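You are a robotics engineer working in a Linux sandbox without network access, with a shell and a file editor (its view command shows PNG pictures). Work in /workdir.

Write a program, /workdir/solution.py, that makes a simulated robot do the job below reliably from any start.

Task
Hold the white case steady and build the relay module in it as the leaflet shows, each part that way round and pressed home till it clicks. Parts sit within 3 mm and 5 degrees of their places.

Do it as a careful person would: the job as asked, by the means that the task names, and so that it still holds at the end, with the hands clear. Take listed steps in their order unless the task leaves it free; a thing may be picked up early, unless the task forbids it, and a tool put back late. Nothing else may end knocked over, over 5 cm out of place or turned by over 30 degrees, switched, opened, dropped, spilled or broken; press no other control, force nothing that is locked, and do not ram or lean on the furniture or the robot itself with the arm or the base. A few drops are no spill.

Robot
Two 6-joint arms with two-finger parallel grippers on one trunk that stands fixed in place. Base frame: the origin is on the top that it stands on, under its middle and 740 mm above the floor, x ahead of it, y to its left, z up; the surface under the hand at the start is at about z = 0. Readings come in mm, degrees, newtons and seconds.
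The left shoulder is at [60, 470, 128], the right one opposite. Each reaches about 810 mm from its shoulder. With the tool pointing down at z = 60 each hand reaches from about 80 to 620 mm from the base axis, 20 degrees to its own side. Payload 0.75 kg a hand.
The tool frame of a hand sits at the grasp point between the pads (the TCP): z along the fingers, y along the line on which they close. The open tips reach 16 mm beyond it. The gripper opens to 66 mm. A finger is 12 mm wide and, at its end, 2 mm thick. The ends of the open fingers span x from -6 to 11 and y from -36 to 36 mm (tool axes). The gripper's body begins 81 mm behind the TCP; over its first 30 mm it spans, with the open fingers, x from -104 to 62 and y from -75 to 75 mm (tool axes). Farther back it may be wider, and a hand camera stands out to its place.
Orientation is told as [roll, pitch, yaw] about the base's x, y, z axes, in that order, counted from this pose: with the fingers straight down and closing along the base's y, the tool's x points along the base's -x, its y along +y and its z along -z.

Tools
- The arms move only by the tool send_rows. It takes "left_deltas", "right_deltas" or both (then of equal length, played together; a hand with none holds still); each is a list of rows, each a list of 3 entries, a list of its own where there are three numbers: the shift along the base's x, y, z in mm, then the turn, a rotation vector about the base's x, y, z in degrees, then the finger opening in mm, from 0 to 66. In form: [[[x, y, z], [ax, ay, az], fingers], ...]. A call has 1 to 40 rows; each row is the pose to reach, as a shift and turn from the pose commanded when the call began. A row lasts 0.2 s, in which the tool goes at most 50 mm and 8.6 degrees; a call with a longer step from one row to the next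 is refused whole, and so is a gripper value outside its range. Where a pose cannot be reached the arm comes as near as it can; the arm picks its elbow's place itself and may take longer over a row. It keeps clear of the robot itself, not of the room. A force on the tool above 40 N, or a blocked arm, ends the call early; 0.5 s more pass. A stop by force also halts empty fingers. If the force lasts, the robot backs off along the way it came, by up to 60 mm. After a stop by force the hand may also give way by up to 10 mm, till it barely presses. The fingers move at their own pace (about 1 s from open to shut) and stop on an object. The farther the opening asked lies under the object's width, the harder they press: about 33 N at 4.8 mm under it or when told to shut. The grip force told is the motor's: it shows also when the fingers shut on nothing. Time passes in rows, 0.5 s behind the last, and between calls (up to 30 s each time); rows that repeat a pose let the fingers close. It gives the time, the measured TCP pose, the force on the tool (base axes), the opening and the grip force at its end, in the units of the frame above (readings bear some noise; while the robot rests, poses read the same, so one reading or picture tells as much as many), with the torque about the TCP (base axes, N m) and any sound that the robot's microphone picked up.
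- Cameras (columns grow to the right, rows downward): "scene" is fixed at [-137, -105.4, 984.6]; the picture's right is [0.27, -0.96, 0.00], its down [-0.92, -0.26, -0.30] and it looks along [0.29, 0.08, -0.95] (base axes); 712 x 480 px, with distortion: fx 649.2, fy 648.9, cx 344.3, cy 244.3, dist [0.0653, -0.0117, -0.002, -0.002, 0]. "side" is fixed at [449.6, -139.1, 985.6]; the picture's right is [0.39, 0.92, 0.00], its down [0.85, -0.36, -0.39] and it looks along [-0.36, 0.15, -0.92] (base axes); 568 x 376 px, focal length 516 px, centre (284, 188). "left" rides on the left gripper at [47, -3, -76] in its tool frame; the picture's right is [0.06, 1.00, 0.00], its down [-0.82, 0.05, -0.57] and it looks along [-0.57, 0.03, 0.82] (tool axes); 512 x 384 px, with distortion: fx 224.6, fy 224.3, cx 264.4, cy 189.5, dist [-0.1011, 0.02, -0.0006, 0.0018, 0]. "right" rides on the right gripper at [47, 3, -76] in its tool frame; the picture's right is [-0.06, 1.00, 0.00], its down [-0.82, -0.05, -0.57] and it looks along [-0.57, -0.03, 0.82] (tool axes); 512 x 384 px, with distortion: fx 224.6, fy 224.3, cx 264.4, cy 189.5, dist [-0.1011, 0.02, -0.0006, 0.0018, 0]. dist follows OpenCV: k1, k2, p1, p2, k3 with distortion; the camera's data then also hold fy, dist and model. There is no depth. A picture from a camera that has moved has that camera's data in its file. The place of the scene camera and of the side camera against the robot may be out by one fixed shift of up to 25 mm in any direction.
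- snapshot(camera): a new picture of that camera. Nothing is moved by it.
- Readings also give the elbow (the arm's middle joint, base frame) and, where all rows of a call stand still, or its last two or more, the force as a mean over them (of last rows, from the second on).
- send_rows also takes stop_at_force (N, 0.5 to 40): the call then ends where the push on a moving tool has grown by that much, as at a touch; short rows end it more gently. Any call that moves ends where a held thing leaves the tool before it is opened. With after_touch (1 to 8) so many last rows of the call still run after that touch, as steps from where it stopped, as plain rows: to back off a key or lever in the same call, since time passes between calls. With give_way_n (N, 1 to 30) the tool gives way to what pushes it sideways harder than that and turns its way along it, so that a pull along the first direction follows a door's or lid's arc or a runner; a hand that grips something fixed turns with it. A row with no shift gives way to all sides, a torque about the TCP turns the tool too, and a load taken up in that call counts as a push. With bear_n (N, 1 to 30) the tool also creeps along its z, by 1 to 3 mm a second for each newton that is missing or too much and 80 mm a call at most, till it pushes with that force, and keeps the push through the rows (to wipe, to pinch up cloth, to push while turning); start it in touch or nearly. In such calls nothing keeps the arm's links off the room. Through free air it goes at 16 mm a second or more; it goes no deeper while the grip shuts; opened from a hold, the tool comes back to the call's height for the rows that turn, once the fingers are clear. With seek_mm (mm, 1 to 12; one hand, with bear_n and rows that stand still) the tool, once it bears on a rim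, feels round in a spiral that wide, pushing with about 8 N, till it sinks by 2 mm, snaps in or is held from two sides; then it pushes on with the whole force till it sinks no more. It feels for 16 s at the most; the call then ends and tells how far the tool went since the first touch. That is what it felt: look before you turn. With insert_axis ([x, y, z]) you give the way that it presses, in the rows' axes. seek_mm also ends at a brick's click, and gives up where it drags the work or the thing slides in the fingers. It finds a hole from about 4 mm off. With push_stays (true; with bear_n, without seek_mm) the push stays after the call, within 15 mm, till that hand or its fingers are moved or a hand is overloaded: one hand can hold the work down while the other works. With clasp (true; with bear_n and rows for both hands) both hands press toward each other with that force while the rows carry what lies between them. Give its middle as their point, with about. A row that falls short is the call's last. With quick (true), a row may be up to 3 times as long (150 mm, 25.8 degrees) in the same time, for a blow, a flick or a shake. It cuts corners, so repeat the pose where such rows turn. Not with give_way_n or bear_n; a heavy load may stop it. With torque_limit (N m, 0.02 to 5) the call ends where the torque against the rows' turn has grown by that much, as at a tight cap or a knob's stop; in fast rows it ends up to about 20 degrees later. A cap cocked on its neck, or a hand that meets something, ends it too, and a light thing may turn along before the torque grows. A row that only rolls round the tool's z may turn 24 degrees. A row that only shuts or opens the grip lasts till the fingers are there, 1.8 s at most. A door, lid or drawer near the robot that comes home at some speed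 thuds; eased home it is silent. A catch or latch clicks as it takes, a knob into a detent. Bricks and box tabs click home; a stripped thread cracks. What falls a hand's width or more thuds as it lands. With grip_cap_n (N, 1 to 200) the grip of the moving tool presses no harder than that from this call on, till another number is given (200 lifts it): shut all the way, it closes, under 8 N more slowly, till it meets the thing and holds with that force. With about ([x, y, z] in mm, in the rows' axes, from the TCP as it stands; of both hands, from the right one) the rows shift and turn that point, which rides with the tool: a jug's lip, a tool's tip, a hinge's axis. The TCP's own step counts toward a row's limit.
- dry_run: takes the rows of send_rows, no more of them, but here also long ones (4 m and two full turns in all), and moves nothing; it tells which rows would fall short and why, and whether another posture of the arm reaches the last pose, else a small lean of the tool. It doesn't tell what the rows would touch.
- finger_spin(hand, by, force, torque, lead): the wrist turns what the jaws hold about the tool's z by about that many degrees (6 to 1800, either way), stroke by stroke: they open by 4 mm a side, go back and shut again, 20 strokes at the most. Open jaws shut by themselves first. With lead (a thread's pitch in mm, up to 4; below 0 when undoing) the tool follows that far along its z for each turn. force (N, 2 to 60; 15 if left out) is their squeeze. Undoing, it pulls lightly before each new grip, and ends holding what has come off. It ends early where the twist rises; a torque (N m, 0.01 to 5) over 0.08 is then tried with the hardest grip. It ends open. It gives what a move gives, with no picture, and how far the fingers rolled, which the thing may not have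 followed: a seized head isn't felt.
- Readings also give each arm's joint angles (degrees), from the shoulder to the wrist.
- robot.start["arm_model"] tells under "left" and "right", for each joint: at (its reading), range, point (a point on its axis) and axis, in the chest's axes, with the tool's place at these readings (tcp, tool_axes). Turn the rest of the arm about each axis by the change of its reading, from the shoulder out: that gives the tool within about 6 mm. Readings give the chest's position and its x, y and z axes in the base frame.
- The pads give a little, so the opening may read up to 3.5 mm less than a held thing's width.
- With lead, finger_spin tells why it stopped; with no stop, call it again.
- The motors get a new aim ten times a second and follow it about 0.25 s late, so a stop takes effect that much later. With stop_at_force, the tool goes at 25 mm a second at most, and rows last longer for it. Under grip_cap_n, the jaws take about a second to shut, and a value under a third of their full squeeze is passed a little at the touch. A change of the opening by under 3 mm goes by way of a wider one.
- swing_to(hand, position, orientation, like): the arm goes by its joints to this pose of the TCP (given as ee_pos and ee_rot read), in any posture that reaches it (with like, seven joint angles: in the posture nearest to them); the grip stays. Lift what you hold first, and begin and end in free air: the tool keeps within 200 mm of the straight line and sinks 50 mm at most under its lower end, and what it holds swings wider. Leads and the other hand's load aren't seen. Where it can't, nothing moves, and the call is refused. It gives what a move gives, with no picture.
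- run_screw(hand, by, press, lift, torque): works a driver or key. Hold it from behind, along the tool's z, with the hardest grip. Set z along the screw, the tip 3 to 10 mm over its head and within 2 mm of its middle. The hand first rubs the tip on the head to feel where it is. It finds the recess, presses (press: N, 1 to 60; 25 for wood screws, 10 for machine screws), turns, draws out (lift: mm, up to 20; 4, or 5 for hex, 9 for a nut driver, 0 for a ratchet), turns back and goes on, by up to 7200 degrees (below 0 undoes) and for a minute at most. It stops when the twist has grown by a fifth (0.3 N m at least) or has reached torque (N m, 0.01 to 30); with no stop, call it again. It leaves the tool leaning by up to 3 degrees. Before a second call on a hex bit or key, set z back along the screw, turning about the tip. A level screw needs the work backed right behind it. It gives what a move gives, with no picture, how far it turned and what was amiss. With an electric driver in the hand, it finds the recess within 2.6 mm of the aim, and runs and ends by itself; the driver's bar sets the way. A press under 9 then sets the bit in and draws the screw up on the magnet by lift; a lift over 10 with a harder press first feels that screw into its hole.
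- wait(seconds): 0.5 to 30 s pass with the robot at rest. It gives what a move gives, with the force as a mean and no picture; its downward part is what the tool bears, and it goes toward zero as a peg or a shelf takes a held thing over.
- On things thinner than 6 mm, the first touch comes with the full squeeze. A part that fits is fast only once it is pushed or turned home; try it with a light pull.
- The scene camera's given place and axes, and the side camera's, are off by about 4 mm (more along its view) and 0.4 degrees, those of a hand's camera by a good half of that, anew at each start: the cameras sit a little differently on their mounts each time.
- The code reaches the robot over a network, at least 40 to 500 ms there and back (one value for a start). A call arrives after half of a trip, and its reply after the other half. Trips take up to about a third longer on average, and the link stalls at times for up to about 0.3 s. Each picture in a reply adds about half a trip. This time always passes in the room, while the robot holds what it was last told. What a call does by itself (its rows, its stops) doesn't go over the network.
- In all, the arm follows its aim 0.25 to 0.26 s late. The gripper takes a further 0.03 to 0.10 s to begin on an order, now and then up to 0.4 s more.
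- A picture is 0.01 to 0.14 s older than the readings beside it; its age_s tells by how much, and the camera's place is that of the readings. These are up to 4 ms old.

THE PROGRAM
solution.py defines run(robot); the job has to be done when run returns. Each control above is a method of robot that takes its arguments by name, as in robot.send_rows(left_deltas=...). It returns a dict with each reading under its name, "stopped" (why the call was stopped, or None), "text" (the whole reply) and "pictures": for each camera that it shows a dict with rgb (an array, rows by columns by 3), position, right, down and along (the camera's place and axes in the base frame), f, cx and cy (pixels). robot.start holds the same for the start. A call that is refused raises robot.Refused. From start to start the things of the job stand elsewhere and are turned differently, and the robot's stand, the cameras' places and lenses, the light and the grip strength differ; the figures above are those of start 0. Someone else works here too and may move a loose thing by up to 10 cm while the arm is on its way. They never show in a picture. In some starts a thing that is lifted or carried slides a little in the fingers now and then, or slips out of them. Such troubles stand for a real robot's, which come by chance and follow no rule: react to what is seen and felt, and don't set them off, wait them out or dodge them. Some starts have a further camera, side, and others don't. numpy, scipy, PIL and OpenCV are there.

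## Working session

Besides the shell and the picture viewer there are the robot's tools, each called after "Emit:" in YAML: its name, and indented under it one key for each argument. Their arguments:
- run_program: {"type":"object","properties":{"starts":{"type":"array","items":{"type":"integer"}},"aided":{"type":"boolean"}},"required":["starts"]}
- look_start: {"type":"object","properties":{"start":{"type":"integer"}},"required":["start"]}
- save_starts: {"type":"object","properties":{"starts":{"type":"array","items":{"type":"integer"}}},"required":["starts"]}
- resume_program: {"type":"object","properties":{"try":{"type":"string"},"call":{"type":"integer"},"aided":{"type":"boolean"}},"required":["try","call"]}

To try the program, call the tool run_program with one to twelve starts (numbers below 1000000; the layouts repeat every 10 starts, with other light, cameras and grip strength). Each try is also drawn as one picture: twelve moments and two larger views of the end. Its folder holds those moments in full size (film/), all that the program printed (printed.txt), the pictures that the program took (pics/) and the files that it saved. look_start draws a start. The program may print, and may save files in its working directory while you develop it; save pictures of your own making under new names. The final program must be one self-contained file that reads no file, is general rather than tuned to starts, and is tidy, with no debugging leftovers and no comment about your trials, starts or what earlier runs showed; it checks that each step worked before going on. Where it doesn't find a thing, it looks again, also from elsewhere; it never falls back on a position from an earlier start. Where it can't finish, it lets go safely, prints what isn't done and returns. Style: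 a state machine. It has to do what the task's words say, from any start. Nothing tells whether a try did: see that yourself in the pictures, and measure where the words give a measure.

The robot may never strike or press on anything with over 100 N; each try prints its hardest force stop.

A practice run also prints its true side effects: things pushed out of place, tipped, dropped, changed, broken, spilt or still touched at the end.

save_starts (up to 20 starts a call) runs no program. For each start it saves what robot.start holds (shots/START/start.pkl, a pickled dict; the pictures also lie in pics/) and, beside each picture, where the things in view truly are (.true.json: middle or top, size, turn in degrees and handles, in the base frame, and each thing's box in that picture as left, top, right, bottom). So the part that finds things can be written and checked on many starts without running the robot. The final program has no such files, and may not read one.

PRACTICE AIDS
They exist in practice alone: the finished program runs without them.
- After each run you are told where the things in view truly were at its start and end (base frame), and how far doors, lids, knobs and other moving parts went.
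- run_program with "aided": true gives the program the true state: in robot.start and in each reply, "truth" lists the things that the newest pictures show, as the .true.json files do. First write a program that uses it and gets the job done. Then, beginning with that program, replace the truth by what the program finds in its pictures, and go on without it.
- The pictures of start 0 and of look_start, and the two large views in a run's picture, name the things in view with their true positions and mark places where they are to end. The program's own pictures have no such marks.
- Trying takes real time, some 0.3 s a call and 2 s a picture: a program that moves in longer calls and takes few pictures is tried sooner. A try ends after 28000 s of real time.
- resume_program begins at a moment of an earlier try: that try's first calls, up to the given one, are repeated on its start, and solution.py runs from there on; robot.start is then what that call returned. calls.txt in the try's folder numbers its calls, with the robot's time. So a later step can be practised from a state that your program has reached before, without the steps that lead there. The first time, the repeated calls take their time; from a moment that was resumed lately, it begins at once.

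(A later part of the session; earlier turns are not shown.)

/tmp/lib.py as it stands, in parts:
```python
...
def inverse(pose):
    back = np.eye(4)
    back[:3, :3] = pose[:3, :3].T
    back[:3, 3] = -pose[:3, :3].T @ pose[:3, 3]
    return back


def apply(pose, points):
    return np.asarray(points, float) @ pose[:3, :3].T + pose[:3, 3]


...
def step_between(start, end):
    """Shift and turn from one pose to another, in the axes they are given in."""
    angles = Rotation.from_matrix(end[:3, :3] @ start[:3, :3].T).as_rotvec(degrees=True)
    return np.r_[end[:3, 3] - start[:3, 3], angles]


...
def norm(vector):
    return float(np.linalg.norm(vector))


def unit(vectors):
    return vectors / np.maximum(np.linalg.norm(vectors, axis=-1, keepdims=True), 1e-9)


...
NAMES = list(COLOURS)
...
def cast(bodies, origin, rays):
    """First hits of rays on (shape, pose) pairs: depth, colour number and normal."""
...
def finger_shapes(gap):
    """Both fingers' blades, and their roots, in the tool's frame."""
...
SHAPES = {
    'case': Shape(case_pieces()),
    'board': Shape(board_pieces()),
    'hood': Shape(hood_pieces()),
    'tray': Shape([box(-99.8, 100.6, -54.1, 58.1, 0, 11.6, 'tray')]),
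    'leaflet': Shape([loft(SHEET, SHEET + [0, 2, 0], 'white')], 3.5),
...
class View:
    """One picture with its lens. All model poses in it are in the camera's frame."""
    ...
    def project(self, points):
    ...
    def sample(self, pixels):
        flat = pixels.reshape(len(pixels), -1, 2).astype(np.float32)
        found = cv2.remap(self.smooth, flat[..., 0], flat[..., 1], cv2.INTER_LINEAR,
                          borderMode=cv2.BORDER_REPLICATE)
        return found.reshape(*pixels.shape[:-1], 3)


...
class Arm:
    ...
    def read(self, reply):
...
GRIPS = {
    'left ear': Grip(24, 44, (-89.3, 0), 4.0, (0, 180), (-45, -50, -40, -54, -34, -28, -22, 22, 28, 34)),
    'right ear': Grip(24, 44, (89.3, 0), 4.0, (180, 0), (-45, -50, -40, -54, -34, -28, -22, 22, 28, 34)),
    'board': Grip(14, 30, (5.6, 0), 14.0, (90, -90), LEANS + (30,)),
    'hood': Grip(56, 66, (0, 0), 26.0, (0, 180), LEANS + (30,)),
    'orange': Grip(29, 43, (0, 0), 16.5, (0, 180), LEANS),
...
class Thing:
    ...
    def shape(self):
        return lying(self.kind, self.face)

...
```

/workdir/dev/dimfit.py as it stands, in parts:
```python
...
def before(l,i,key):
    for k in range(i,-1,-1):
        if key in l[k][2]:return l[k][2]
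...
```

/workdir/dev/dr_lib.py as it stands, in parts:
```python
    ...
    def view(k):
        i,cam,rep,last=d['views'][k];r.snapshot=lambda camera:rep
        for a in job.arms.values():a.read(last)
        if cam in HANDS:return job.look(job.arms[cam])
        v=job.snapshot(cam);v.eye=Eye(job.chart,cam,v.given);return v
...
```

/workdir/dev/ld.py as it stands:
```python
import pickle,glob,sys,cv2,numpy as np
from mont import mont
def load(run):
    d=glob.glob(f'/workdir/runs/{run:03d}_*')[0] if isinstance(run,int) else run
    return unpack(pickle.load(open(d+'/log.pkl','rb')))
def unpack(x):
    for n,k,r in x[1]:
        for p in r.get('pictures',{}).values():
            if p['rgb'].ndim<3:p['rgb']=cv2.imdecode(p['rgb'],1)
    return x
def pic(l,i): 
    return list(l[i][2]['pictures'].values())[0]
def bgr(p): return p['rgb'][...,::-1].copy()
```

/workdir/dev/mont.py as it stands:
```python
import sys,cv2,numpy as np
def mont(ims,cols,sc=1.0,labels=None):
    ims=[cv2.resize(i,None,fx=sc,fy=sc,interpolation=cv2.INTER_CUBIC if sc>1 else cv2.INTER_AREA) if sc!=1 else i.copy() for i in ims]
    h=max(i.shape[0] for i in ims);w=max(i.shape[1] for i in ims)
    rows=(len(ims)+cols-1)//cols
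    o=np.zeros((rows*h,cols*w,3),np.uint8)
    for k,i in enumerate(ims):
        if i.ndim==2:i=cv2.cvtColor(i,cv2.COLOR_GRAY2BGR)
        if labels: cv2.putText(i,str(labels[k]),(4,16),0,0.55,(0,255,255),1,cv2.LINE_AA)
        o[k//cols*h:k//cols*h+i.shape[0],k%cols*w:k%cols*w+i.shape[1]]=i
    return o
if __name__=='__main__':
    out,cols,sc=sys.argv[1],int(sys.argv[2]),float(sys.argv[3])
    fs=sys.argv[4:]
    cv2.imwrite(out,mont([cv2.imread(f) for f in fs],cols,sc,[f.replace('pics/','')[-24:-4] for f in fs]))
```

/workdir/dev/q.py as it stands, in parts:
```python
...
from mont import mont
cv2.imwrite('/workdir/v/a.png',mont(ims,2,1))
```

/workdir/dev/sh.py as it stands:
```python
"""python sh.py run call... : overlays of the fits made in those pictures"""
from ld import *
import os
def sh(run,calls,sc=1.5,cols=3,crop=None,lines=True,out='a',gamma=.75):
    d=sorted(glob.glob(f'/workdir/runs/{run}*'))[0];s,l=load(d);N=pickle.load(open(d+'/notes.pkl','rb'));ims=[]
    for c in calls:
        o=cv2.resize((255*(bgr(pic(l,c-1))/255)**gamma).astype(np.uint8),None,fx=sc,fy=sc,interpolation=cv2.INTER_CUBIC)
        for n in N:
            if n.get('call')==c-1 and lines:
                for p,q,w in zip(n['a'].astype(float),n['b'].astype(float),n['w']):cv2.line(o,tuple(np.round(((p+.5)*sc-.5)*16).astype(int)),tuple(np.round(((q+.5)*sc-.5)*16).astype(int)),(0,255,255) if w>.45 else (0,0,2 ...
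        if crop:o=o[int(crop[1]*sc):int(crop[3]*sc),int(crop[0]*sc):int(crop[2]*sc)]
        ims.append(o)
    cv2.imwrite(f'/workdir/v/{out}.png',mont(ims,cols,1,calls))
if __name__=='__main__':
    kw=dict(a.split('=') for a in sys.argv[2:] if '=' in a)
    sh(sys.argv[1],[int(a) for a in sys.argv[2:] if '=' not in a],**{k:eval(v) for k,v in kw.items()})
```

```bash
cd /workdir; f=runs/060_start123/trace.txt; n=$(grep -n "passed its limit" $f | head -1 | cut -d: -f1); sed -n "$((n-22)),$((n+22))p" $f | grep -v "every row" | cut -c1-200; echo; f=runs/060_start126/trace.txt; n=$(grep -n "ALIGN: no free way" $f | head -1 | cut -d: -f1); sed -n "$((n-4)),$((n+70))p" $f | grep -v "every row\|would fall" | cut -c1-200 | head -64; ls runs/060_start125/ck_* | tail -32 | head -5
```

```text
  offset 905 8.7 [-0.2  0.   0.5] [-0.2 -0.  -0.3] F [-3.2 -5.  -0.1] case [201.3 -10.1  -0.8] -98.2 [-1.2  1.4  3.7]
   see 907 plug 1 sup 0.80 n 61 [ 0.  0. -0. -0. -0. -0.] tilt 0.5 z 15.3
   see 907 case sup 0.80 n 153 [-0.   0.7  0.1 -0.   0.   0.1] tilt 0.2 z -0.7
  offset 907 8.3 [-0.3  0.   0.3] [-0.2 -0.1 -0.4] F [-8.2 -6.8 -2.2] case [201.9 -10.1  -0.7] -98.1 [ 7.9 -2.  -0.3]
   see 909 plug 1 sup 0.80 n 59 [ 0.   0.1 -0.  -0.  -0.  -0. ] tilt 0.3 z 13.7
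   see 909 case sup 0.80 n 135 [-0.3 -0.8 -0.1 -0.   0.  -0. ] tilt 0.3 z -0.9
  offset 909 5.2 [-0.2  0.  -1.1] [-0.   0.  -0.2] F [-8.2  9.8  2.7] case [201.2  -9.7  -0.9] -98.1 [ 9.9 -3.9 -0.1]
  ! 910 ['heard: snap']
   see 911 plug 1 sup 0.84 n 51 [-0.  0. -0. -0.  0. -0.] tilt 0.3 z 14.3
   see 911 case sup 0.84 n 114 [ 0.1 -0.2  0.4 -0.2 -0.   0.5] tilt 0.4 z -0.5
  offset 911 1.1 [ 0.2  0.  -1.1] [ 0.2 -0.2 -0.3] F [-13.5  -8.3  -4.7] case [200.9  -9.8  -0.5] -97.6 [12.  -2.5  0.1]
   see 913 plug 1 sup 0.84 n 46 [ 0.   0.1 -0.  -0.  -0.  -0. ] tilt 0.2 z 14.2
   see 913 case sup 0.85 n 113 [-0.1 -0.3  0.   0.   0.   0. ] tilt 0.4 z -0.5
CK 913 (913) RELEASE front left plug 2091s
   see 916 case sup 0.90 n 306 [-0.2 -1.4 -0.2 -0.2  0.2 -0.2] tilt 0.6 z -0.6
   see 916 plug 1 sup 0.91 n 54 [ 0.1 -0.2 -0.4  0.1 -0.  -0. ] tilt 0.5 z 15.0
CK 916 (916) CHOOSE front left plug 2098s
  plan 4 take 16 plug 2 y90p-6 hold 10 y180p-50 x (89.3, 0)
MAKE_ROOM front right plug ('case', array([ 193.,    9., -104.]), 16)
CK 922 (922) MAKE_ROOM front right plug 2117s
   rate 924 left case q 0.77 sup 0.92 at [198. -10.  -0.] -98 tilt 0.2
   see 926 case sup 0.81 n 205 [ 0.8 -0.2 -0.1  0.1  0.   0.2] tilt 0.1 z -0.2
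  ! 931 ['stopped in row 2 (left hand): the force on the tool passed its limit at 40 N (the readings are from after the stop); the commanded pose is now the measured one']
MAKE_ROOM: the left arm was held up: stopped in row 2 (left hand): the force on the tool passed its limit at 40 N (the readings are from after the stop); the commanded pose is now the measured one
CK 931 (931) RECOVER front right plug 2130s
CK 937 (937) CHOOSE front right plug 2135s
  plan 4 take 16 plug 2 y90p-6 hold 10 y180p-50 x (89.3, 0)
tight front right plug 4.1
CK 939 (939) HOLD front right plug 2138s
   rate 943 right case q 0.85 sup 0.92 at [201.  -9.   1.] -98 tilt 1.0
   see 945 case sup 0.87 n 131 [ 0.1  0.2 -0.1 -0.  -0.3 -0. ] tilt 0.7 z 0.5
CK 951 (951) PICK front right plug 2153s
   rate 953 left plug 2 q 0.66 sup 0.87 at [139. 130.   0.] -74 tilt 1.0
   rate 953 left plug 2 q 0.35 sup 0.51 at [136. 131.   5.] 16 tilt 1.0
   rate 953 left plug 2 q 0.39 sup 0.51 at [140. 130.  -4.] 107 tilt 0.2
   rate 953 left plug 2 q 0.31 sup 0.44 at [137. 126.   7.] -165 tilt 0.8
   see 955 plug 2 sup 0.79 n 107 [ 0.1  0.1 -0.9 -0.4 -0.  -0. ] tilt 1.4 z -0.5
   see 961 plug 2 sup 0.73 n 97 [-0.   0.5 -0.4 -0.4 -0.   0. ] tilt 1.7 z 45.6
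CK 961 (961) ALIGN front right plug 2180s
   see 963 plug 2 sup 0.76 n 96 [-0.   0.  -0.  -0.1  0.   0. ] tilt 0.3 z 52.3
   rate 963 left case q 0.65 sup 0.85 at [198. -12.   0.] -98 tilt 0.4
   see 965 plug 2 sup 0.74 n 96 [-0.   0.1  0.  -0.   0.  -0. ] tilt 0.1 z 14.6
   see 965 case sup 0.73 n 264 [-0.2 -0.3  0.1  0.1 -0.   0. ] tilt 0.5 z 0.6
  offset 965 16.2 [-0.6  0.  -1.4] [-0.2  0.4 -0.2] F [ 0.  -3.4  3. ] case [197.9 -11.3   0.6] -98.2 [ 1.   1.7 -0.5]
   see 969 plug 2 sup 0.73 n 96 [-0.   0.1  0.  -0.  -0.  -0. ] tilt 0.3 z 12.4

   rate 366 left hood q 0.86 sup 0.98 at [181. 262.  -2.] -123 tilt 0.4
   see 368 hood sup 0.96 n 196 [-0.5 -0.3  0.4  0.   0.1  0.1] tilt 0.2 z -0.7
   see 377 hood sup 0.95 n 200 [ 0.2 -0.   0.2 -0.7 -0.1  0.1] tilt 0.1 z 48.2
CK 377 (377) ALIGN hood 881s
ALIGN: no free way for the left arm
CK 377 (377) RECOVER hood 884s
  offset 379 38.6 [-172.6   41.1    0. ] [  0.1  -0.8 -65.8] F [ 2.  -2.5 -1.2] case [243.   89.8   0.7] -57.7 [ 2.   0.4 -4.2]
CK 385 (385) CHOOSE hood 920s
  plan 5 take 16 hood y-0p-30 hold 5 y180p-40 x (89.3, 0)
tight hood 4.8
CK 385 (385) HOLD hood 920s
   rate 387 right case q 0.71 sup 0.88 at [242.  92.  -0.] -58 tilt 0.3
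   see 389 case sup 0.85 n 383 [-0.3 -0.1  0.4  0.   0.1 -0.1] tilt 0.4 z -0.1
CK 394 (394) PICK hood 938s
CK 394 (394) ALIGN hood 938s
   see 396 hood sup 0.90 n 200 [ 0.  -0.  -0.  -0.1 -0.1 -0. ] tilt 1.5 z 93.6
   see 398 hood sup 0.93 n 199 [ 0.  -0.  -0.  -0.  -0.1 -0. ] tilt 0.8 z 62.0
   see 398 case sup 0.00 n 0 [-0.  0.  0.  0. -0.  0.] tilt 0.2 z 0.6
  offset 398 51.3 [3.3 2.1 0. ] [ 0.  -0.9  0.3] F [ 0.4 -0.8  4. ] case [243.4  90.1   0.6] -57.7 [-2.5 -1.8  7.3]
   see 401 hood sup 0.94 n 200 [ 0.  -0.   0.  -0.  -0.1 -0. ] tilt 0.2 z 49.6
   see 401 case sup 0.00 n 0 [-0.  0.  0. -0. -0. -0.] tilt 0.2 z 0.6
  offset 401 38.8 [-0.2  0.4  0. ] [0.  0.1 0. ] F [-2.9  6.8 -0.9] case [243.4  90.1   0.6] -57.7 [-0.9 -2.4  7.4]
CK 401 (401) PRESS hood 958s
  offset 401 38.8 [-0.2  0.4  0. ] [0.  0.1 0. ] F [-2.9  6.8 -0.9] case [243.4  90.1   0.6] -57.7 [-0.9 -2.4  7.4]
  offset 403 0.3 [-2.1 -0.2  0. ] [-0.3 -0.1 -0.2] F [ 0.7 -3.5  4.9] case [243.4  90.1   0.6] -57.7 [-1.5 -1.3  7.9]
  ! 404 ['heard: snap']
CK 404 (404) RELEASE hood 975s
   see 408 case sup 0.92 n 235 [-2.1 -0.1 -0.8 -0.  -0.3 -0.4] tilt 0.2 z -0.1
   see 408 hood sup 0.93 n 174 [-0.2 -0.   0.   0.1  0.  -0.1] tilt 0.2 z 10.0
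CK 408 (408) CHOOSE hood 986s
  plan 13 take 14 display y180p-24 hold 15 y0p-22 x (-89.3, 0)
CK 414 (414) HOLD display 989s
   rate 421 left case q 0.76 sup 0.87 at [241.  92.   0.] -58 tilt 0.2
   see 423 case sup 0.81 n 284 [ 0.1  0.4 -0.2  0.2 -0.1  0.2] tilt 0.3 z 0.1
CK 427 (427) PICK display 1018s
   rate 429 right tray q 0.80 sup 0.85 at [ 237. -235.   -0.] -88 tilt 0.8
   see 431 tray sup 0.87 n 255 [-0.2 -0.2 -0.1  0.   0.1 -0.1] tilt 0.7 z -0.2
   see 431 display sup 0.81 n 127 [ 0.2 -0.2  0.6  0.  -0.   0.2] tilt 0.7 z 6.2
   see 437 display sup 0.90 n 116 [-0.5 -0.  -0.4  0.   0.1 -0. ] tilt 0.9 z 54.6
CK 437 (437) ALIGN display 1050s
   see 439 display sup 0.88 n 116 [ 0. -0.  0.  0. -0.  0.] tilt 0.7 z 92.7
   rate 439 right case q 0.64 sup 0.87 at [241.  90.   1.] -58 tilt 0.2
   see 441 display sup 0.92 n 116 [-0.1  0.  -0.   0.  -0.1  0. ] tilt 0.1 z 67.7
   see 441 case sup 0.88 n 214 [-0.2 -0.1 -0.6  0.  -0.1  0. ] tilt 0.2 z -0.1
  offset 441 15.9 [-0.2  1.1  0. ] [-0.1  0.1  0.1] F [4.5 8.1 1.5] case [241.2  90.   -0.1] -58.0 [-0.7  2.1  2.6]
   see 445 display sup 0.89 n 116 [-0.1  0.  -0.   0.  -0.1  0. ] tilt 0.2 z 60.0
   see 445 case sup 0.87 n 254 [ 0.1 -0.  -0.  -0.  -0.  -0. ] tilt 0.2 z -0.1
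  offset 445 8.3 [-0.1 -0.2  0. ] [ 0.   0.  -0.2] F [3.8 5.5 1.5] case [241.2  90.   -0.1] -58.1 [-2.4  2.7  3.4]
CK 445 (445) PRESS display 1081s
  offset 445 8.3 [-0.1 -0.2  0. ] [ 0.   0.  -0.2] F [3.8 5.5 1.5] case [241.2  90.   -0.1] -58.1 [-2.4  2.7  3.4]
  ! 447 ['heard: snap']
CK 447 (447) RELEASE display 1091s
   see 451 case sup 0.94 n 513 [ 1.  -0.7  0.4  0.1 -0.3 -0.3] tilt 0.3 z 0.3
   see 451 display sup 0.97 n 127 [ 0.  -0.  -0.  -0.1 -0.2 -0.1] tilt 0.4 z 52.3
CK 451 (451) CHOOSE display 1103s
runs/060_start125/ck_406.pkl
runs/060_start125/ck_411.pkl
runs/060_start125/ck_415.pkl
runs/060_start125/ck_420.pkl
runs/060_start125/ck_426.pkl
```

```bash
cd /workdir; f=runs/060_start126/trace.txt; n=$(grep -n "HOLD: the case is not" $f | head -1 | cut -d: -f1); sed -n "$((n-14)),$((n+75))p" $f | grep -v "every row\|would fall" | cut -c1-170 | head -70; cd dev; python - <<'EOF'
from ld import *
s,l=load('/workdir/runs/060_start123')
for i in range(925,933):
    n,k,r=l[i];print(i+1,n,{a:(np.round([x for x in b[-1][0]]+[x for x in b[-1][1]]+[b[-1][2]],1).tolist(),len(b)) if a.endswith('deltas') else b for a,b in k.items()},np.round(r.get('left_ee_pos',0),1),np.round(r.get('left_ee_rot',0),1),r.get('left_contact_force'),r.get('left_opening'),r.get('left_joint angles'))
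EOF
python sh.py 060_start123 924 926 943 sc=1.1; cp ../v/a.png ../v/b.png; cat plan_lib.py
```

```text
  plan 7 take 15 plug 1 y90p-18 hold 8 y0p-54 x (-89.3, 0)
CK 496 (496) HOLD front left plug 1130s
   rate 500 left case q 0.11 sup 0.36 at [244.  84.   8.] -59 tilt 2.2
   rate 500 left case q 0.23 sup 0.31 at [253.  65.  -1.] -53 tilt 2.0
   rate 500 left case q 0.17 sup 0.36 at [218.  54.   8.] -81 tilt 2.2
HOLD: the case is not where it was
CK 500 (500) RECOVER front left plug 1142s
CK 507 (507) CHOOSE front left plug 1148s
  plan 7 take 15 plug 1 y90p-18 hold 8 y0p-54 x (-89.3, 0)
CK 507 (507) FIND front left plug 1148s
FIND: no free way for the left arm
CK 507 (507) RECOVER front left plug 1149s
CK 511 (511) CHOOSE front left plug 1153s
  plan 7 take 15 plug 1 y90p-18 hold 8 y0p-54 x (-89.3, 0)
CK 511 (511) FIND front left plug 1153s
FIND: no free way for the left arm
CK 511 (511) RECOVER front left plug 1154s
CK 514 (514) CHOOSE front left plug 1157s
  plan 7 take 15 plug 1 y90p-18 hold 8 y0p-54 x (-89.3, 0)
CK 514 (514) FIND front left plug 1157s
FIND: no free way for the left arm
CK 514 (514) RECOVER front left plug 1159s
CK 518 (518) CHOOSE front left plug 1163s
  plan 7 take 15 plug 1 y90p-18 hold 8 y0p-54 x (-89.3, 0)
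CK 518 (518) FIND front left plug 1163s
FIND: no free way for the left arm
CK 518 (518) RECOVER front left plug 1164s
CK 522 (522) CHOOSE front left plug 1169s
  plan 7 take 15 plug 1 y90p-18 hold 8 y0p-54 x (-89.3, 0)
CK 522 (522) FIND front left plug 1169s
FIND: no free way for the left arm
CK 522 (522) RECOVER front left plug 1170s
CK 525 (525) CHOOSE front left plug 1174s
  plan 7 take 15 plug 1 y90p-18 hold 8 y0p-54 x (-89.3, 0)
CK 525 (525) FIND front left plug 1174s
FIND: no free way for the left arm
CK 525 (525) RECOVER front left plug 1176s
CK 531 (531) CHOOSE front left plug 1182s
  plan 7 take 15 plug 1 y90p-18 hold 8 y0p-54 x (-89.3, 0)
CK 531 (531) FIND front left plug 1182s
   rate 535 scene case q 0.69 sup 0.83 at [240.  85.   1.] -59 tilt 0.3
   rate 535 scene case q 0.25 sup 0.67 at [240.  86.  -0.] 122 tilt 0.2
   rate 535 scene case q 0.70 sup 0.83 at [241.  86.   0.] -58 tilt 0.4
   rate 535 scene case q 0.24 sup 0.67 at [241.  87.  -0.] 122 tilt 0.1
   rate 535 scene case q 0.52 sup 0.67 at [232.  86.   2.] -45 tilt 5.4
   rate 535 scene case q 0.20 sup 0.60 at [233.  85.   2.] 134 tilt 5.2
   rate 535 scene case q 0.36 sup 0.55 at [245.  80.   0.] -76 tilt 6.7
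   rate 535 scene case q 0.17 sup 0.49 at [244.  78.  -1.] 105 tilt 7.2
   rate 537 left case q 0.74 sup 0.89 at [240.  87.  -0.] -58 tilt 0.3
   rate 537 left case q 0.18 sup 0.55 at [240.  87.   0.] 122 tilt 0.9
 chart [-1.   0.1  0.2 -0.3  3.5 -2.   0.7  0.2 -0.   0.6 -1.  -2.3] [ -1.2 -19.1  -0. ] [('tray', 237, -234, -88), ('case', 241, 87, -58), ('leaflet', 452, -35, -100), (
CK 537 (537) CHOOSE front left plug 1202s
926 snapshot {'camera': 'left'} 0 0 None None None
927 send_rows {'left_deltas': ([-0.7, -2.8, 1.0, -0.3, 0.3, 0.2, 44.0], 2)} [200.9  84.5  38.1] [ -5.3 -40.  -94.4] [-2.5, 7.5, 2.2] 43.7 [56.9, 9.7, 0.0, 128.3, 69.3, 29.6, -98.3]
928 send_rows {'left_deltas': ([-1.2, 3.3, -18.3, 0.2, 0.3, -0.1, 44.0], 5)} [201.1  81.8  26.2] [ -5.1 -40.9 -94.8] [1.2, 1.4, 7.3] 43.7 [56.9, 12.0, 0.0, 128.7, 75.5, 29.1, -105.3]
929 send_rows {'left_deltas': ([0.1, 2.0, -3.8, 0.5, 0.3, 0.2, 44.0], 2)} [201.1  81.9  26.1] [ -5.6 -40.9 -94. ] [-0.9, 3.5, 11.0] 43.7 [56.8, 12.0, 0.0, 128.8, 75.8, 29.1, -105.1]
930 send_rows {'left_deltas': ([-0.1, 1.7, -3.6, 0.4, -0.0, -0.3, 44.0], 2)} [201.4  81.6  26. ] [ -5.4 -41.1 -94.4] [-2.2, 1.1, 14.4] 43.7 [56.8, 12.1, 0.0, 128.8, 76.3, 29.2, -105.9]
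931 send_rows {'left_deltas': ([-0.5, 2.5, -3.7, 0.7, -0.3, -0.7, 44.0], 2)} [201.2  83.9  19.8] [ -4.9 -40.3 -95.6] [1.0, -1.0, 0.5] 43.7 [56.7, 12.9, 0.0, 128.8, 75.8, 29.1, -106.8]
932 wait {'seconds': 1} [201.2  84.   19.8] [ -4.9 -40.3 -95.6] [0.4, -1.1, 0.4] 43.7 [56.7, 12.9, 0.0, 128.8, 75.9, 29.1, -106.9]
933 send_rows {'left_deltas': ([-0.2, 0.4, 2.5, -0.3, -0.2, -0.0, 44.0], 1)} [201.2  84.5  19.2] [ -5.2 -40.1 -95.4] [-0.1, -3.6, -1.4] 43.7 [56.7, 12.9, 0.0, 128.8, 75.5, 29.1, -106.4]
import pickle,glob,json,time,sys
exec(open('/tmp/lib.py').read())
def all_truth(st):
    T={}
    for f in glob.glob(f'/workdir/shots/{st}/pics/*.true.json')+glob.glob(f'/workdir/shots/{st+10}/pics/*.true.json'):
        for t in json.load(open(f))['things']:
            if not any(u['name']==t['name'] and norm(np.subtract(u['centre'],t['centre']))<8 for u in T.values()):T[len(T)]=t
    return list(T.values())
class R:pass
def desc(G):
    return f"y{yaw_of(G@FINGERS_DOWN):.0f}p{np.degrees(np.arcsin(G[:3,2]@(turn(z=yaw_of(G@FINGERS_DOWN))[:3,0])))*-1:.0f}" if G is not None else '-'
def mk(st):
    r=R();r.start=pickle.load(open(f'/workdir/shots/{st}/start.pkl','rb'));job=Job(r);from_truth(job,all_truth(st))
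    for a in job.arms.values():a.mount=np.eye(4)
    return job
def plan_all(job,first=10,last=14):
    out=[];sc=[]
    for k,step in enumerate(STEPS[:last]):
        if k<first:job.things[step.name].put(job.case,step.home);continue
        parts=[job.things[step.name]] if step.name in job.things else [t for t in job.plugs if t.host is None]
        takes=sorted([o for p in parts for o in job.takes(step,p)],key=lambda o:-o.score);holds=job.holds(step)
        P=job.paired(takes,holds);sc.append(P.score)
        if P.take:out.append(f"{P.score:.0f}({P.take.score:.0f},{P.hold.score:.0f},{ball_gaps(P.take.balls,P.hold.balls).min():.0f}) {desc(P.take.grasp)} H{desc(P.hold.grasp)}@{P.hold.grasp[0,3]-step.home[0,3]:.0f}")
        else:out.append(f'none({len(takes)},{len(holds)})')
        (P.take.thing if P.take else parts[0]).put(job.case,step.home)
    return sc,' | '.join(out)
```

View /workdir/v/b.png

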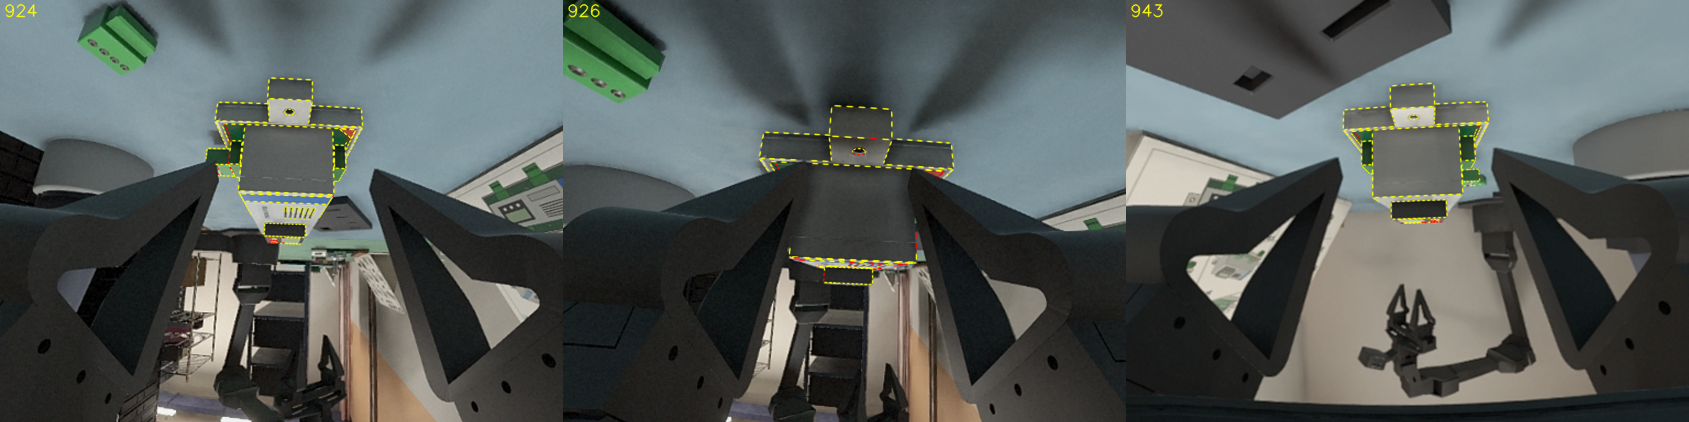

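```bash
cd /workdir/dev; cat > slid_eval.py <<'EOF'
import pickle,glob,sys,os
exec(open('/tmp/lib.py').read())
def likeness(a,b,shape,pose):
    corners=np.concatenate([p[1].reshape(-1,3) for p in shape.pieces])
    hull=cv2.convexHull(a.project(apply(pose,corners)).astype(np.int32))
    mask=cv2.erode(cv2.fillConvexPoly(np.zeros(a.rgb.shape[:2],np.uint8),hull,1),np.ones((5,9)))>0
    x,y=(np.clip(cv2.Sobel(np.log(cv2.GaussianBlur(v.rgb.mean(axis=2),(0,0),1.2)+25),cv2.CV_32F,0,1),-.4,.4)[mask] for v in(a,b))
    return float(x@y/(norm(x)*norm(y)+1e-9))
out=[]
for d in eval(sys.argv[1]):
  for d in sorted(glob.glob(f'/workdir/runs/{d:03d}_*')):
    if not os.path.exists(d+'/notes.pkl'):continue
    s,l=pickle.load(open(d+'/log.pkl','rb'));N=[n for n in pickle.load(open(d+'/notes.pkl','rb')) if n.get('held') and n['call']>=0]
    def V(c):
        p=dict(list(l[c][2]['pictures'].values())[0]);p['rgb']=cv2.imdecode(p['rgb'],1) if p['rgb'].ndim<3 else p['rgb'];return View(p)
    ref=None
    for (c,name),g in itertools.groupby(N,key=lambda n:(n['call'],n['name'])):
        g=list(g);v=V(c);first=g[0]
        slid=len(g)>1 and g[1]['support']>max(first['support']+.18,.5)
        if ref and ref[0]==name and norm(step_between(ref[2],first['guess']))<.3:
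            k=likeness(v,ref[1],SHAPES[first['kind']],first['guess'])
            e=step_between(first['guess'],g[-1]['pose'])
            out.append(dict(run=d[14:],call=c,ref=ref[3],kind=first['kind'],k=k,sup=first['support'],loose=g[-1]['support'] if len(g)>1 else 0,slid=slid,mm=norm(e[:3]),deg=norm(e[3:])))
            if slid:ref=(name,v,g[1]['pose'],c)
        else:ref=(name,v,g[-1]['pose'] if slid else first['pose'],c)
pickle.dump(out,open(sys.argv[2],'wb'))
EOF
(timeout 200 python slid_eval.py "[60,52,53,54,55]" /tmp/s1.pkl &  timeout 200 python slid_eval.py "[56,57,58,50,51]" /tmp/s2.pkl; wait); python - <<'EOF'
import pickle,numpy as np
o=pickle.load(open('/tmp/s1.pkl','rb'))+pickle.load(open('/tmp/s2.pkl','rb'));print(len(o),len({x['run'] for x in o}))
for k in sorted({x['kind'] for x in o}):
    a=[x['k'] for x in o if x['kind']==k and not x['slid']];print(k,len(a),np.percentile(a,[0,1,5,25,50]).round(2),'sup',np.percentile([x['sup'] for x in o if x['kind']==k],[1,5,50]).round(2))
for x in sorted([x for x in o if x['slid']],key=lambda x:-x['k']):print(x['run'],x['ref']+1,x['call']+1,x['kind'],*[f'{k} {x[k]:.2f}' for k in('k','sup','loose','mm','deg')])
EOF
```

```text
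2296 36
blue 208 [0.1  0.2  0.38 0.52 0.61] sup [0.38 0.63 0.79]
board 142 [0.24 0.24 0.72 0.8  0.82] sup [0.4  0.72 0.79]
converter 102 [0.24 0.28 0.43 0.63 0.82] sup [0.33 0.49 0.64]
display 94 [0.61 0.62 0.64 0.75 0.85] sup [0.86 0.86 0.91]
fuse 87 [-0.15 -0.08  0.18  0.61  0.85] sup [0.55 0.65 0.77]
hood 94 [0.17 0.17 0.58 0.71 0.76] sup [0.62 0.84 0.92]
orange 200 [-0.03  0.    0.19  0.36  0.51] sup [0.58 0.68 0.78]
plug 1232 [-0.5   0.02  0.16  0.39  0.58] sup [0.48 0.57 0.71]
radio 94 [-0.16  0.05  0.35  0.62  0.75] sup [0.41 0.61 0.79]
058_start103 268 270 radio k 0.89 sup 0.62 loose 0.86 mm 2.06 deg 3.41
056_start97 277 279 converter k 0.87 sup 0.70 loose 0.90 mm 1.31 deg 4.30
058_start107 256 258 radio k 0.87 sup 0.58 loose 0.85 mm 1.52 deg 2.95
056_start98 238 240 radio k 0.84 sup 0.67 loose 0.86 mm 1.28 deg 2.67
060_start123 235 239 converter k 0.78 sup 0.47 loose 0.68 mm 6.46 deg 17.46
056_start94 716 718 plug k 0.57 sup 0.49 loose 0.72 mm 0.92 deg 4.53
060_start123 228 235 converter k 0.56 sup 0.51 loose 0.76 mm 3.23 deg 12.01
051_start75 126 128 orange k 0.51 sup 0.43 loose 0.91 mm 2.43 deg 4.73
058_start108 1117 1168 plug k 0.49 sup 0.47 loose 0.73 mm 0.41 deg 4.03
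056_start96 718 721 plug k 0.39 sup 0.50 loose 0.72 mm 1.12 deg 4.06
060_start129 219 222 fuse k 0.39 sup 0.64 loose 0.96 mm 2.03 deg 0.52
056_start98 583 585 plug k 0.38 sup 0.48 loose 0.69 mm 1.89 deg 4.18
051_start75 484 486 fuse k 0.33 sup 0.37 loose 0.85 mm 1.68 deg 0.06
060_start126 251 256 converter k 0.31 sup 0.51 loose 0.73 mm 5.21 deg 18.06
060_start123 734 781 plug k 0.29 sup 0.52 loose 0.75 mm 3.52 deg 9.14
060_start123 239 261 converter k 0.29 sup 0.45 loose 0.71 mm 0.47 deg 9.41
060_start123 388 392 converter k 0.26 sup 0.49 loose 0.69 mm 2.17 deg 5.59
060_start126 249 251 converter k 0.25 sup 0.52 loose 0.77 mm 4.99 deg 15.54
056_start97 215 219 blue k 0.18 sup 0.26 loose 0.75 mm 5.52 deg 13.94
058_start104 163 165 orange k 0.18 sup 0.58 loose 0.85 mm 2.31 deg 0.05
058_start104 113 117 blue k 0.15 sup 0.36 loose 0.78 mm 2.40 deg 1.75
060_start128 305 339 hood k 0.11 sup 0.49 loose 0.95 mm 2.18 deg 3.69
058_start103 997 1001 plug k 0.06 sup 0.46 loose 0.67 mm 0.78 deg 8.55
058_start107 785 822 plug k 0.05 sup 0.31 loose 0.84 mm 3.81 deg 9.25
060_start122 727 735 plug k 0.04 sup 0.51 loose 0.75 mm 2.24 deg 6.70
051_start72 48 50 board k 0.04 sup 0.26 loose 0.80 mm 5.03 deg 1.14
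051_start78 46 48 board k 0.02 sup 0.18 loose 0.81 mm 12.70 deg 0.94
051_start78 233 235 orange k -0.01 sup 0.40 loose 0.73 mm 4.33 deg 0.75
056_start97 538 541 plug k -0.02 sup 0.43 loose 0.72 mm 3.97 deg 1.79
058_start103 736 738 plug k -0.02 sup 0.28 loose 0.90 mm 2.15 deg 0.05
058_start104 464 467 plug k -0.02 sup 0.51 loose 0.75 mm 4.86 deg 2.43
058_start107 163 165 blue k -0.03 sup 0.14 loose 0.93 mm 4.68 deg 0.96
056_start94 219 221 fuse k -0.03 sup 0.70 loose 0.97 mm 2.48 deg 0.83
056_start97 211 215 blue k -0.04 sup 0.51 loose 0.71 mm 7.49 deg 18.27
060_start123 607 642 plug k -0.06 sup 0.39 loose 0.73 mm 4.54 deg 11.76
058_start107 1285 1287 plug k -0.18 sup 0.49 loose 0.74 mm 1.94 deg 2.97
051_start75 1017 1019 plug k -0.19 sup 0.12 loose 0.73 mm 4.24 deg 0.57
058_start104 292 294 radio k -0.20 sup 0.42 loose 0.88 mm 4.60 deg 3.58
058_start103 222 224 converter k -0.21 sup 0.56 loose 0.87 mm 2.02 deg 1.86
060_start129 249 252 radio k -0.22 sup 0.36 loose 0.86 mm 3.94 deg 1.79
058_start104 238 240 converter k -0.24 sup 0.23 loose 0.75 mm 1.31 deg 1.95
051_start75 329 331 converter k -0.33 sup 0.31 loose 0.85 mm 4.19 deg 1.24
058_start103 675 677 plug k -0.67 sup 0.41 loose 0.75 mm 6.04 deg 1.04
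```

```bash
cd /workdir/dev; grep -n "def cast" -A28 ../src/b_solid.py; cat > slid_eval2.py <<'EOF'
import pickle,glob,sys,os
exec(open('/tmp/lib.py').read())
from mont import mont
def relief(view,pixels):
    upper,lower=(np.log(view.sample(pixels+[0,way]).mean(axis=-1)+25) for way in(-1.5,1.5))
    return unit(np.clip(upper-lower,-.15,.15))
def likeness(view,earlier,shape,pose,before):
    rays=unit(np.array(list(itertools.product(np.arange(-.4,.4,.012),np.arange(-.7,.5,.005),[1]))))
    depth,colour,_=cast([(shape,pose)]+view.fingers,np.zeros(3),rays)
    own=(depth<1e3)&(colour!=NAMES.index('finger'))
    points=rays[own]*depth[own,None]
    return float(relief(view,view.project(points))@relief(earlier,earlier.project(apply(before@inverse(pose),points))))
o=[x for x in pickle.load(open('/tmp/s1.pkl','rb'))+pickle.load(open('/tmp/s2.pkl','rb')) if x['slid']]
ims=[];labels=[]
for run,xs in itertools.groupby(o,key=lambda x:x['run']):
    d='/workdir/runs/'+run;s,l=pickle.load(open(d+'/log.pkl','rb'));N=[n for n in pickle.load(open(d+'/notes.pkl','rb')) if n.get('held')]
    def V(c):
        p=dict(list(l[c][2]['pictures'].values())[0]);p['rgb']=cv2.imdecode(p['rgb'],1) if p['rgb'].ndim<3 else p['rgb'];return View(p)
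    for x in xs:
        g=[n for n in N if n['call']==x['call']];v,e=V(x['call']),V(x['ref']);sh=SHAPES[x['kind']]
        v.fingers=[(s,inverse(g[0]['mount'])) for s in finger_shapes(GRIPS[x['kind']].width-1)]
        t0=time.time();a=likeness(v,e,sh,g[0]['guess'],g[0]['guess']);b=likeness(v,e,sh,g[1]['pose'],g[0]['guess'])
        print(run,x['ref']+1,x['call']+1,x['kind'],*[f'{k} {x[k]:.2f}' for k in('sup','loose','mm','deg')],f'still {a:.2f} moved {b:.2f}','REJECT' if a>b else '',f'{time.time()-t0:.2f}')
        if a>b-.1:
            for w in(e,v):ims.append(cv2.resize((255*(w.rgb[90:230,190:340,::-1]/255)**.7).astype(np.uint8),None,fx=1.4,fy=1.4,interpolation=cv2.INTER_CUBIC));labels.append(f"{run[9:]}:{x['call']+1}")
cv2.imwrite('/workdir/v/a.png',mont(ims,8,1,labels))
EOF
python slid_eval2.py
```

```text
88:def cast(bodies, origin, rays):
89-    """First hits of rays on (shape, pose) pairs: depth, colour number and normal."""
90-    depth = np.full(len(rays), np.inf, np.float32)
91-    colour = np.full(len(rays), NAMES.index('table'))
92-    normal = np.zeros((len(rays), 3), np.float32)
93-    for shape, pose in bodies:
94-        start = apply(inverse(pose), origin).astype(np.float32)
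95-        local = (rays @ pose[:3, :3]).astype(np.float32) + np.float32(1e-9)
96-        low, high = (shape.low - 0.1 - start) / local, (shape.high + 0.1 - start) / local
97-        near = np.flatnonzero(np.minimum(low, high).max(axis=1) < np.maximum(low, high).min(axis=1))
98-        if not len(near):
99-            continue
100-        planes = shape.planes.transpose(1, 0, 2)
101-        slope = planes[:, :, :3] @ local[near].T + np.float32(1e-12)
102-        reach = (planes[:, :, 3] - planes[:, :, :3] @ start)[:, :, None] / slope
103-        entries = np.where(slope < 0, reach, -np.inf)
104-        enter, leave = entries.max(axis=0), np.where(slope > 0, reach, np.inf).min(axis=0)
105-        enter = np.where((enter < leave) & (enter > 0), enter, np.inf)
106-        piece, index = enter.argmin(axis=0), np.arange(len(near))
107-        closer = enter[piece, index] < depth[near]
108-        piece, index = piece[closer], index[closer]
109-        face = entries[:, piece, index].argmax(axis=0)
110-        depth[near[index]] = enter[piece, index]
111-        colour[near[index]] = shape.colours[piece]
112-        normal[near[index]] = shape.planes[piece, face, :3] @ pose[:3, :3].T
113-    return depth, colour, normal
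114-
115-
060_start122 727 735 plug sup 0.51 loose 0.75 mm 2.24 deg 6.70 still -0.05 moved 0.26  0.03
060_start123 228 235 converter sup 0.51 loose 0.76 mm 3.23 deg 12.01 still 0.42 moved 0.26 REJECT 0.02
060_start123 235 239 converter sup 0.47 loose 0.68 mm 6.46 deg 17.46 still 0.67 moved 0.19 REJECT 0.03
060_start123 239 261 converter sup 0.45 loose 0.71 mm 0.47 deg 9.41 still 0.31 moved -0.19 REJECT 0.03
060_start123 388 392 converter sup 0.49 loose 0.69 mm 2.17 deg 5.59 still 0.12 moved 0.34  0.02
060_start123 607 642 plug sup 0.39 loose 0.73 mm 4.54 deg 11.76 still -0.11 moved 0.57  0.02
060_start123 734 781 plug sup 0.52 loose 0.75 mm 3.52 deg 9.14 still 0.16 moved 0.55  0.03
060_start126 249 251 converter sup 0.52 loose 0.77 mm 4.99 deg 15.54 still 0.11 moved 0.31  0.02
060_start126 251 256 converter sup 0.51 loose 0.73 mm 5.21 deg 18.06 still 0.31 moved 0.08 REJECT 0.03
060_start128 305 339 hood sup 0.49 loose 0.95 mm 2.18 deg 3.69 still 0.11 moved 0.84  0.04
060_start129 219 222 fuse sup 0.64 loose 0.96 mm 2.03 deg 0.52 still 0.45 moved 0.44 REJECT 0.02
060_start129 249 252 radio sup 0.36 loose 0.86 mm 3.94 deg 1.79 still -0.17 moved 0.17  0.02
056_start94 219 221 fuse sup 0.70 loose 0.97 mm 2.48 deg 0.83 still 0.07 moved 0.05 REJECT 0.02
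056_start94 716 718 plug sup 0.49 loose 0.72 mm 0.92 deg 4.53 still 0.44 moved -0.06 REJECT 0.03
056_start96 718 721 plug sup 0.50 loose 0.72 mm 1.12 deg 4.06 still 0.32 moved 0.08 REJECT 0.02
056_start97 211 215 blue sup 0.51 loose 0.71 mm 7.49 deg 18.27 still -0.12 moved 0.32  0.02
056_start97 215 219 blue sup 0.26 loose 0.75 mm 5.52 deg 13.94 still 0.18 moved 0.21  0.02
056_start97 277 279 converter sup 0.70 loose 0.90 mm 1.31 deg 4.30 still 0.77 moved 0.33 REJECT 0.02
056_start97 538 541 plug sup 0.43 loose 0.72 mm 3.97 deg 1.79 still 0.03 moved 0.64  0.03
056_start98 238 240 radio sup 0.67 loose 0.86 mm 1.28 deg 2.67 still 0.71 moved 0.67 REJECT 0.02
056_start98 583 585 plug sup 0.48 loose 0.69 mm 1.89 deg 4.18 still 0.38 moved 0.39  0.02
058_start103 222 224 converter sup 0.56 loose 0.87 mm 2.02 deg 1.86 still -0.18 moved 0.76  0.02
058_start103 268 270 radio sup 0.62 loose 0.86 mm 2.06 deg 3.41 still 0.82 moved 0.62 REJECT 0.02
058_start103 675 677 plug sup 0.41 loose 0.75 mm 6.04 deg 1.04 still -0.70 moved -0.21  0.03
058_start103 736 738 plug sup 0.28 loose 0.90 mm 2.15 deg 0.05 still -0.05 moved 0.37  0.02
058_start103 997 1001 plug sup 0.46 loose 0.67 mm 0.78 deg 8.55 still 0.07 moved 0.08  0.02
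058_start104 113 117 blue sup 0.36 loose 0.78 mm 2.40 deg 1.75 still 0.06 moved 0.46  0.02
058_start104 163 165 orange sup 0.58 loose 0.85 mm 2.31 deg 0.05 still 0.09 moved 0.53  0.02
058_start104 238 240 converter sup 0.23 loose 0.75 mm 1.31 deg 1.95 still -0.23 moved 0.08  0.03
058_start104 292 294 radio sup 0.42 loose 0.88 mm 4.60 deg 3.58 still -0.13 moved 0.53  0.03
058_start104 464 467 plug sup 0.51 loose 0.75 mm 4.86 deg 2.43 still 0.11 moved 0.44  0.03
058_start107 163 165 blue sup 0.14 loose 0.93 mm 4.68 deg 0.96 still -0.06 moved 0.47  0.03
058_start107 256 258 radio sup 0.58 loose 0.85 mm 1.52 deg 2.95 still 0.82 moved 0.70 REJECT 0.03
058_start107 785 822 plug sup 0.31 loose 0.84 mm 3.81 deg 9.25 still -0.01 moved 0.50  0.03
058_start107 1285 1287 plug sup 0.49 loose 0.74 mm 1.94 deg 2.97 still -0.04 moved 0.40  0.03
058_start108 1117 1168 plug sup 0.47 loose 0.73 mm 0.41 deg 4.03 still 0.37 moved 0.18 REJECT 0.02
051_start72 48 50 board sup 0.26 loose 0.80 mm 5.03 deg 1.14 still 0.03 moved 0.61  0.17
051_start75 126 128 orange sup 0.43 loose 0.91 mm 2.43 deg 4.73 still 0.55 moved 0.30 REJECT 0.03
051_start75 329 331 converter sup 0.31 loose 0.85 mm 4.19 deg 1.24 still -0.27 moved 0.81  0.03
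051_start75 484 486 fuse sup 0.37 loose 0.85 mm 1.68 deg 0.06 still 0.26 moved 0.54  0.05
051_start75 1017 1019 plug sup 0.12 loose 0.73 mm 4.24 deg 0.57 still -0.05 moved 0.48  0.03
051_start78 46 48 board sup 0.18 loose 0.81 mm 12.70 deg 0.94 still 0.01 moved 0.59  0.10
051_start78 233 235 orange sup 0.40 loose 0.73 mm 4.33 deg 0.75 still -0.02 moved 0.62  0.03
```

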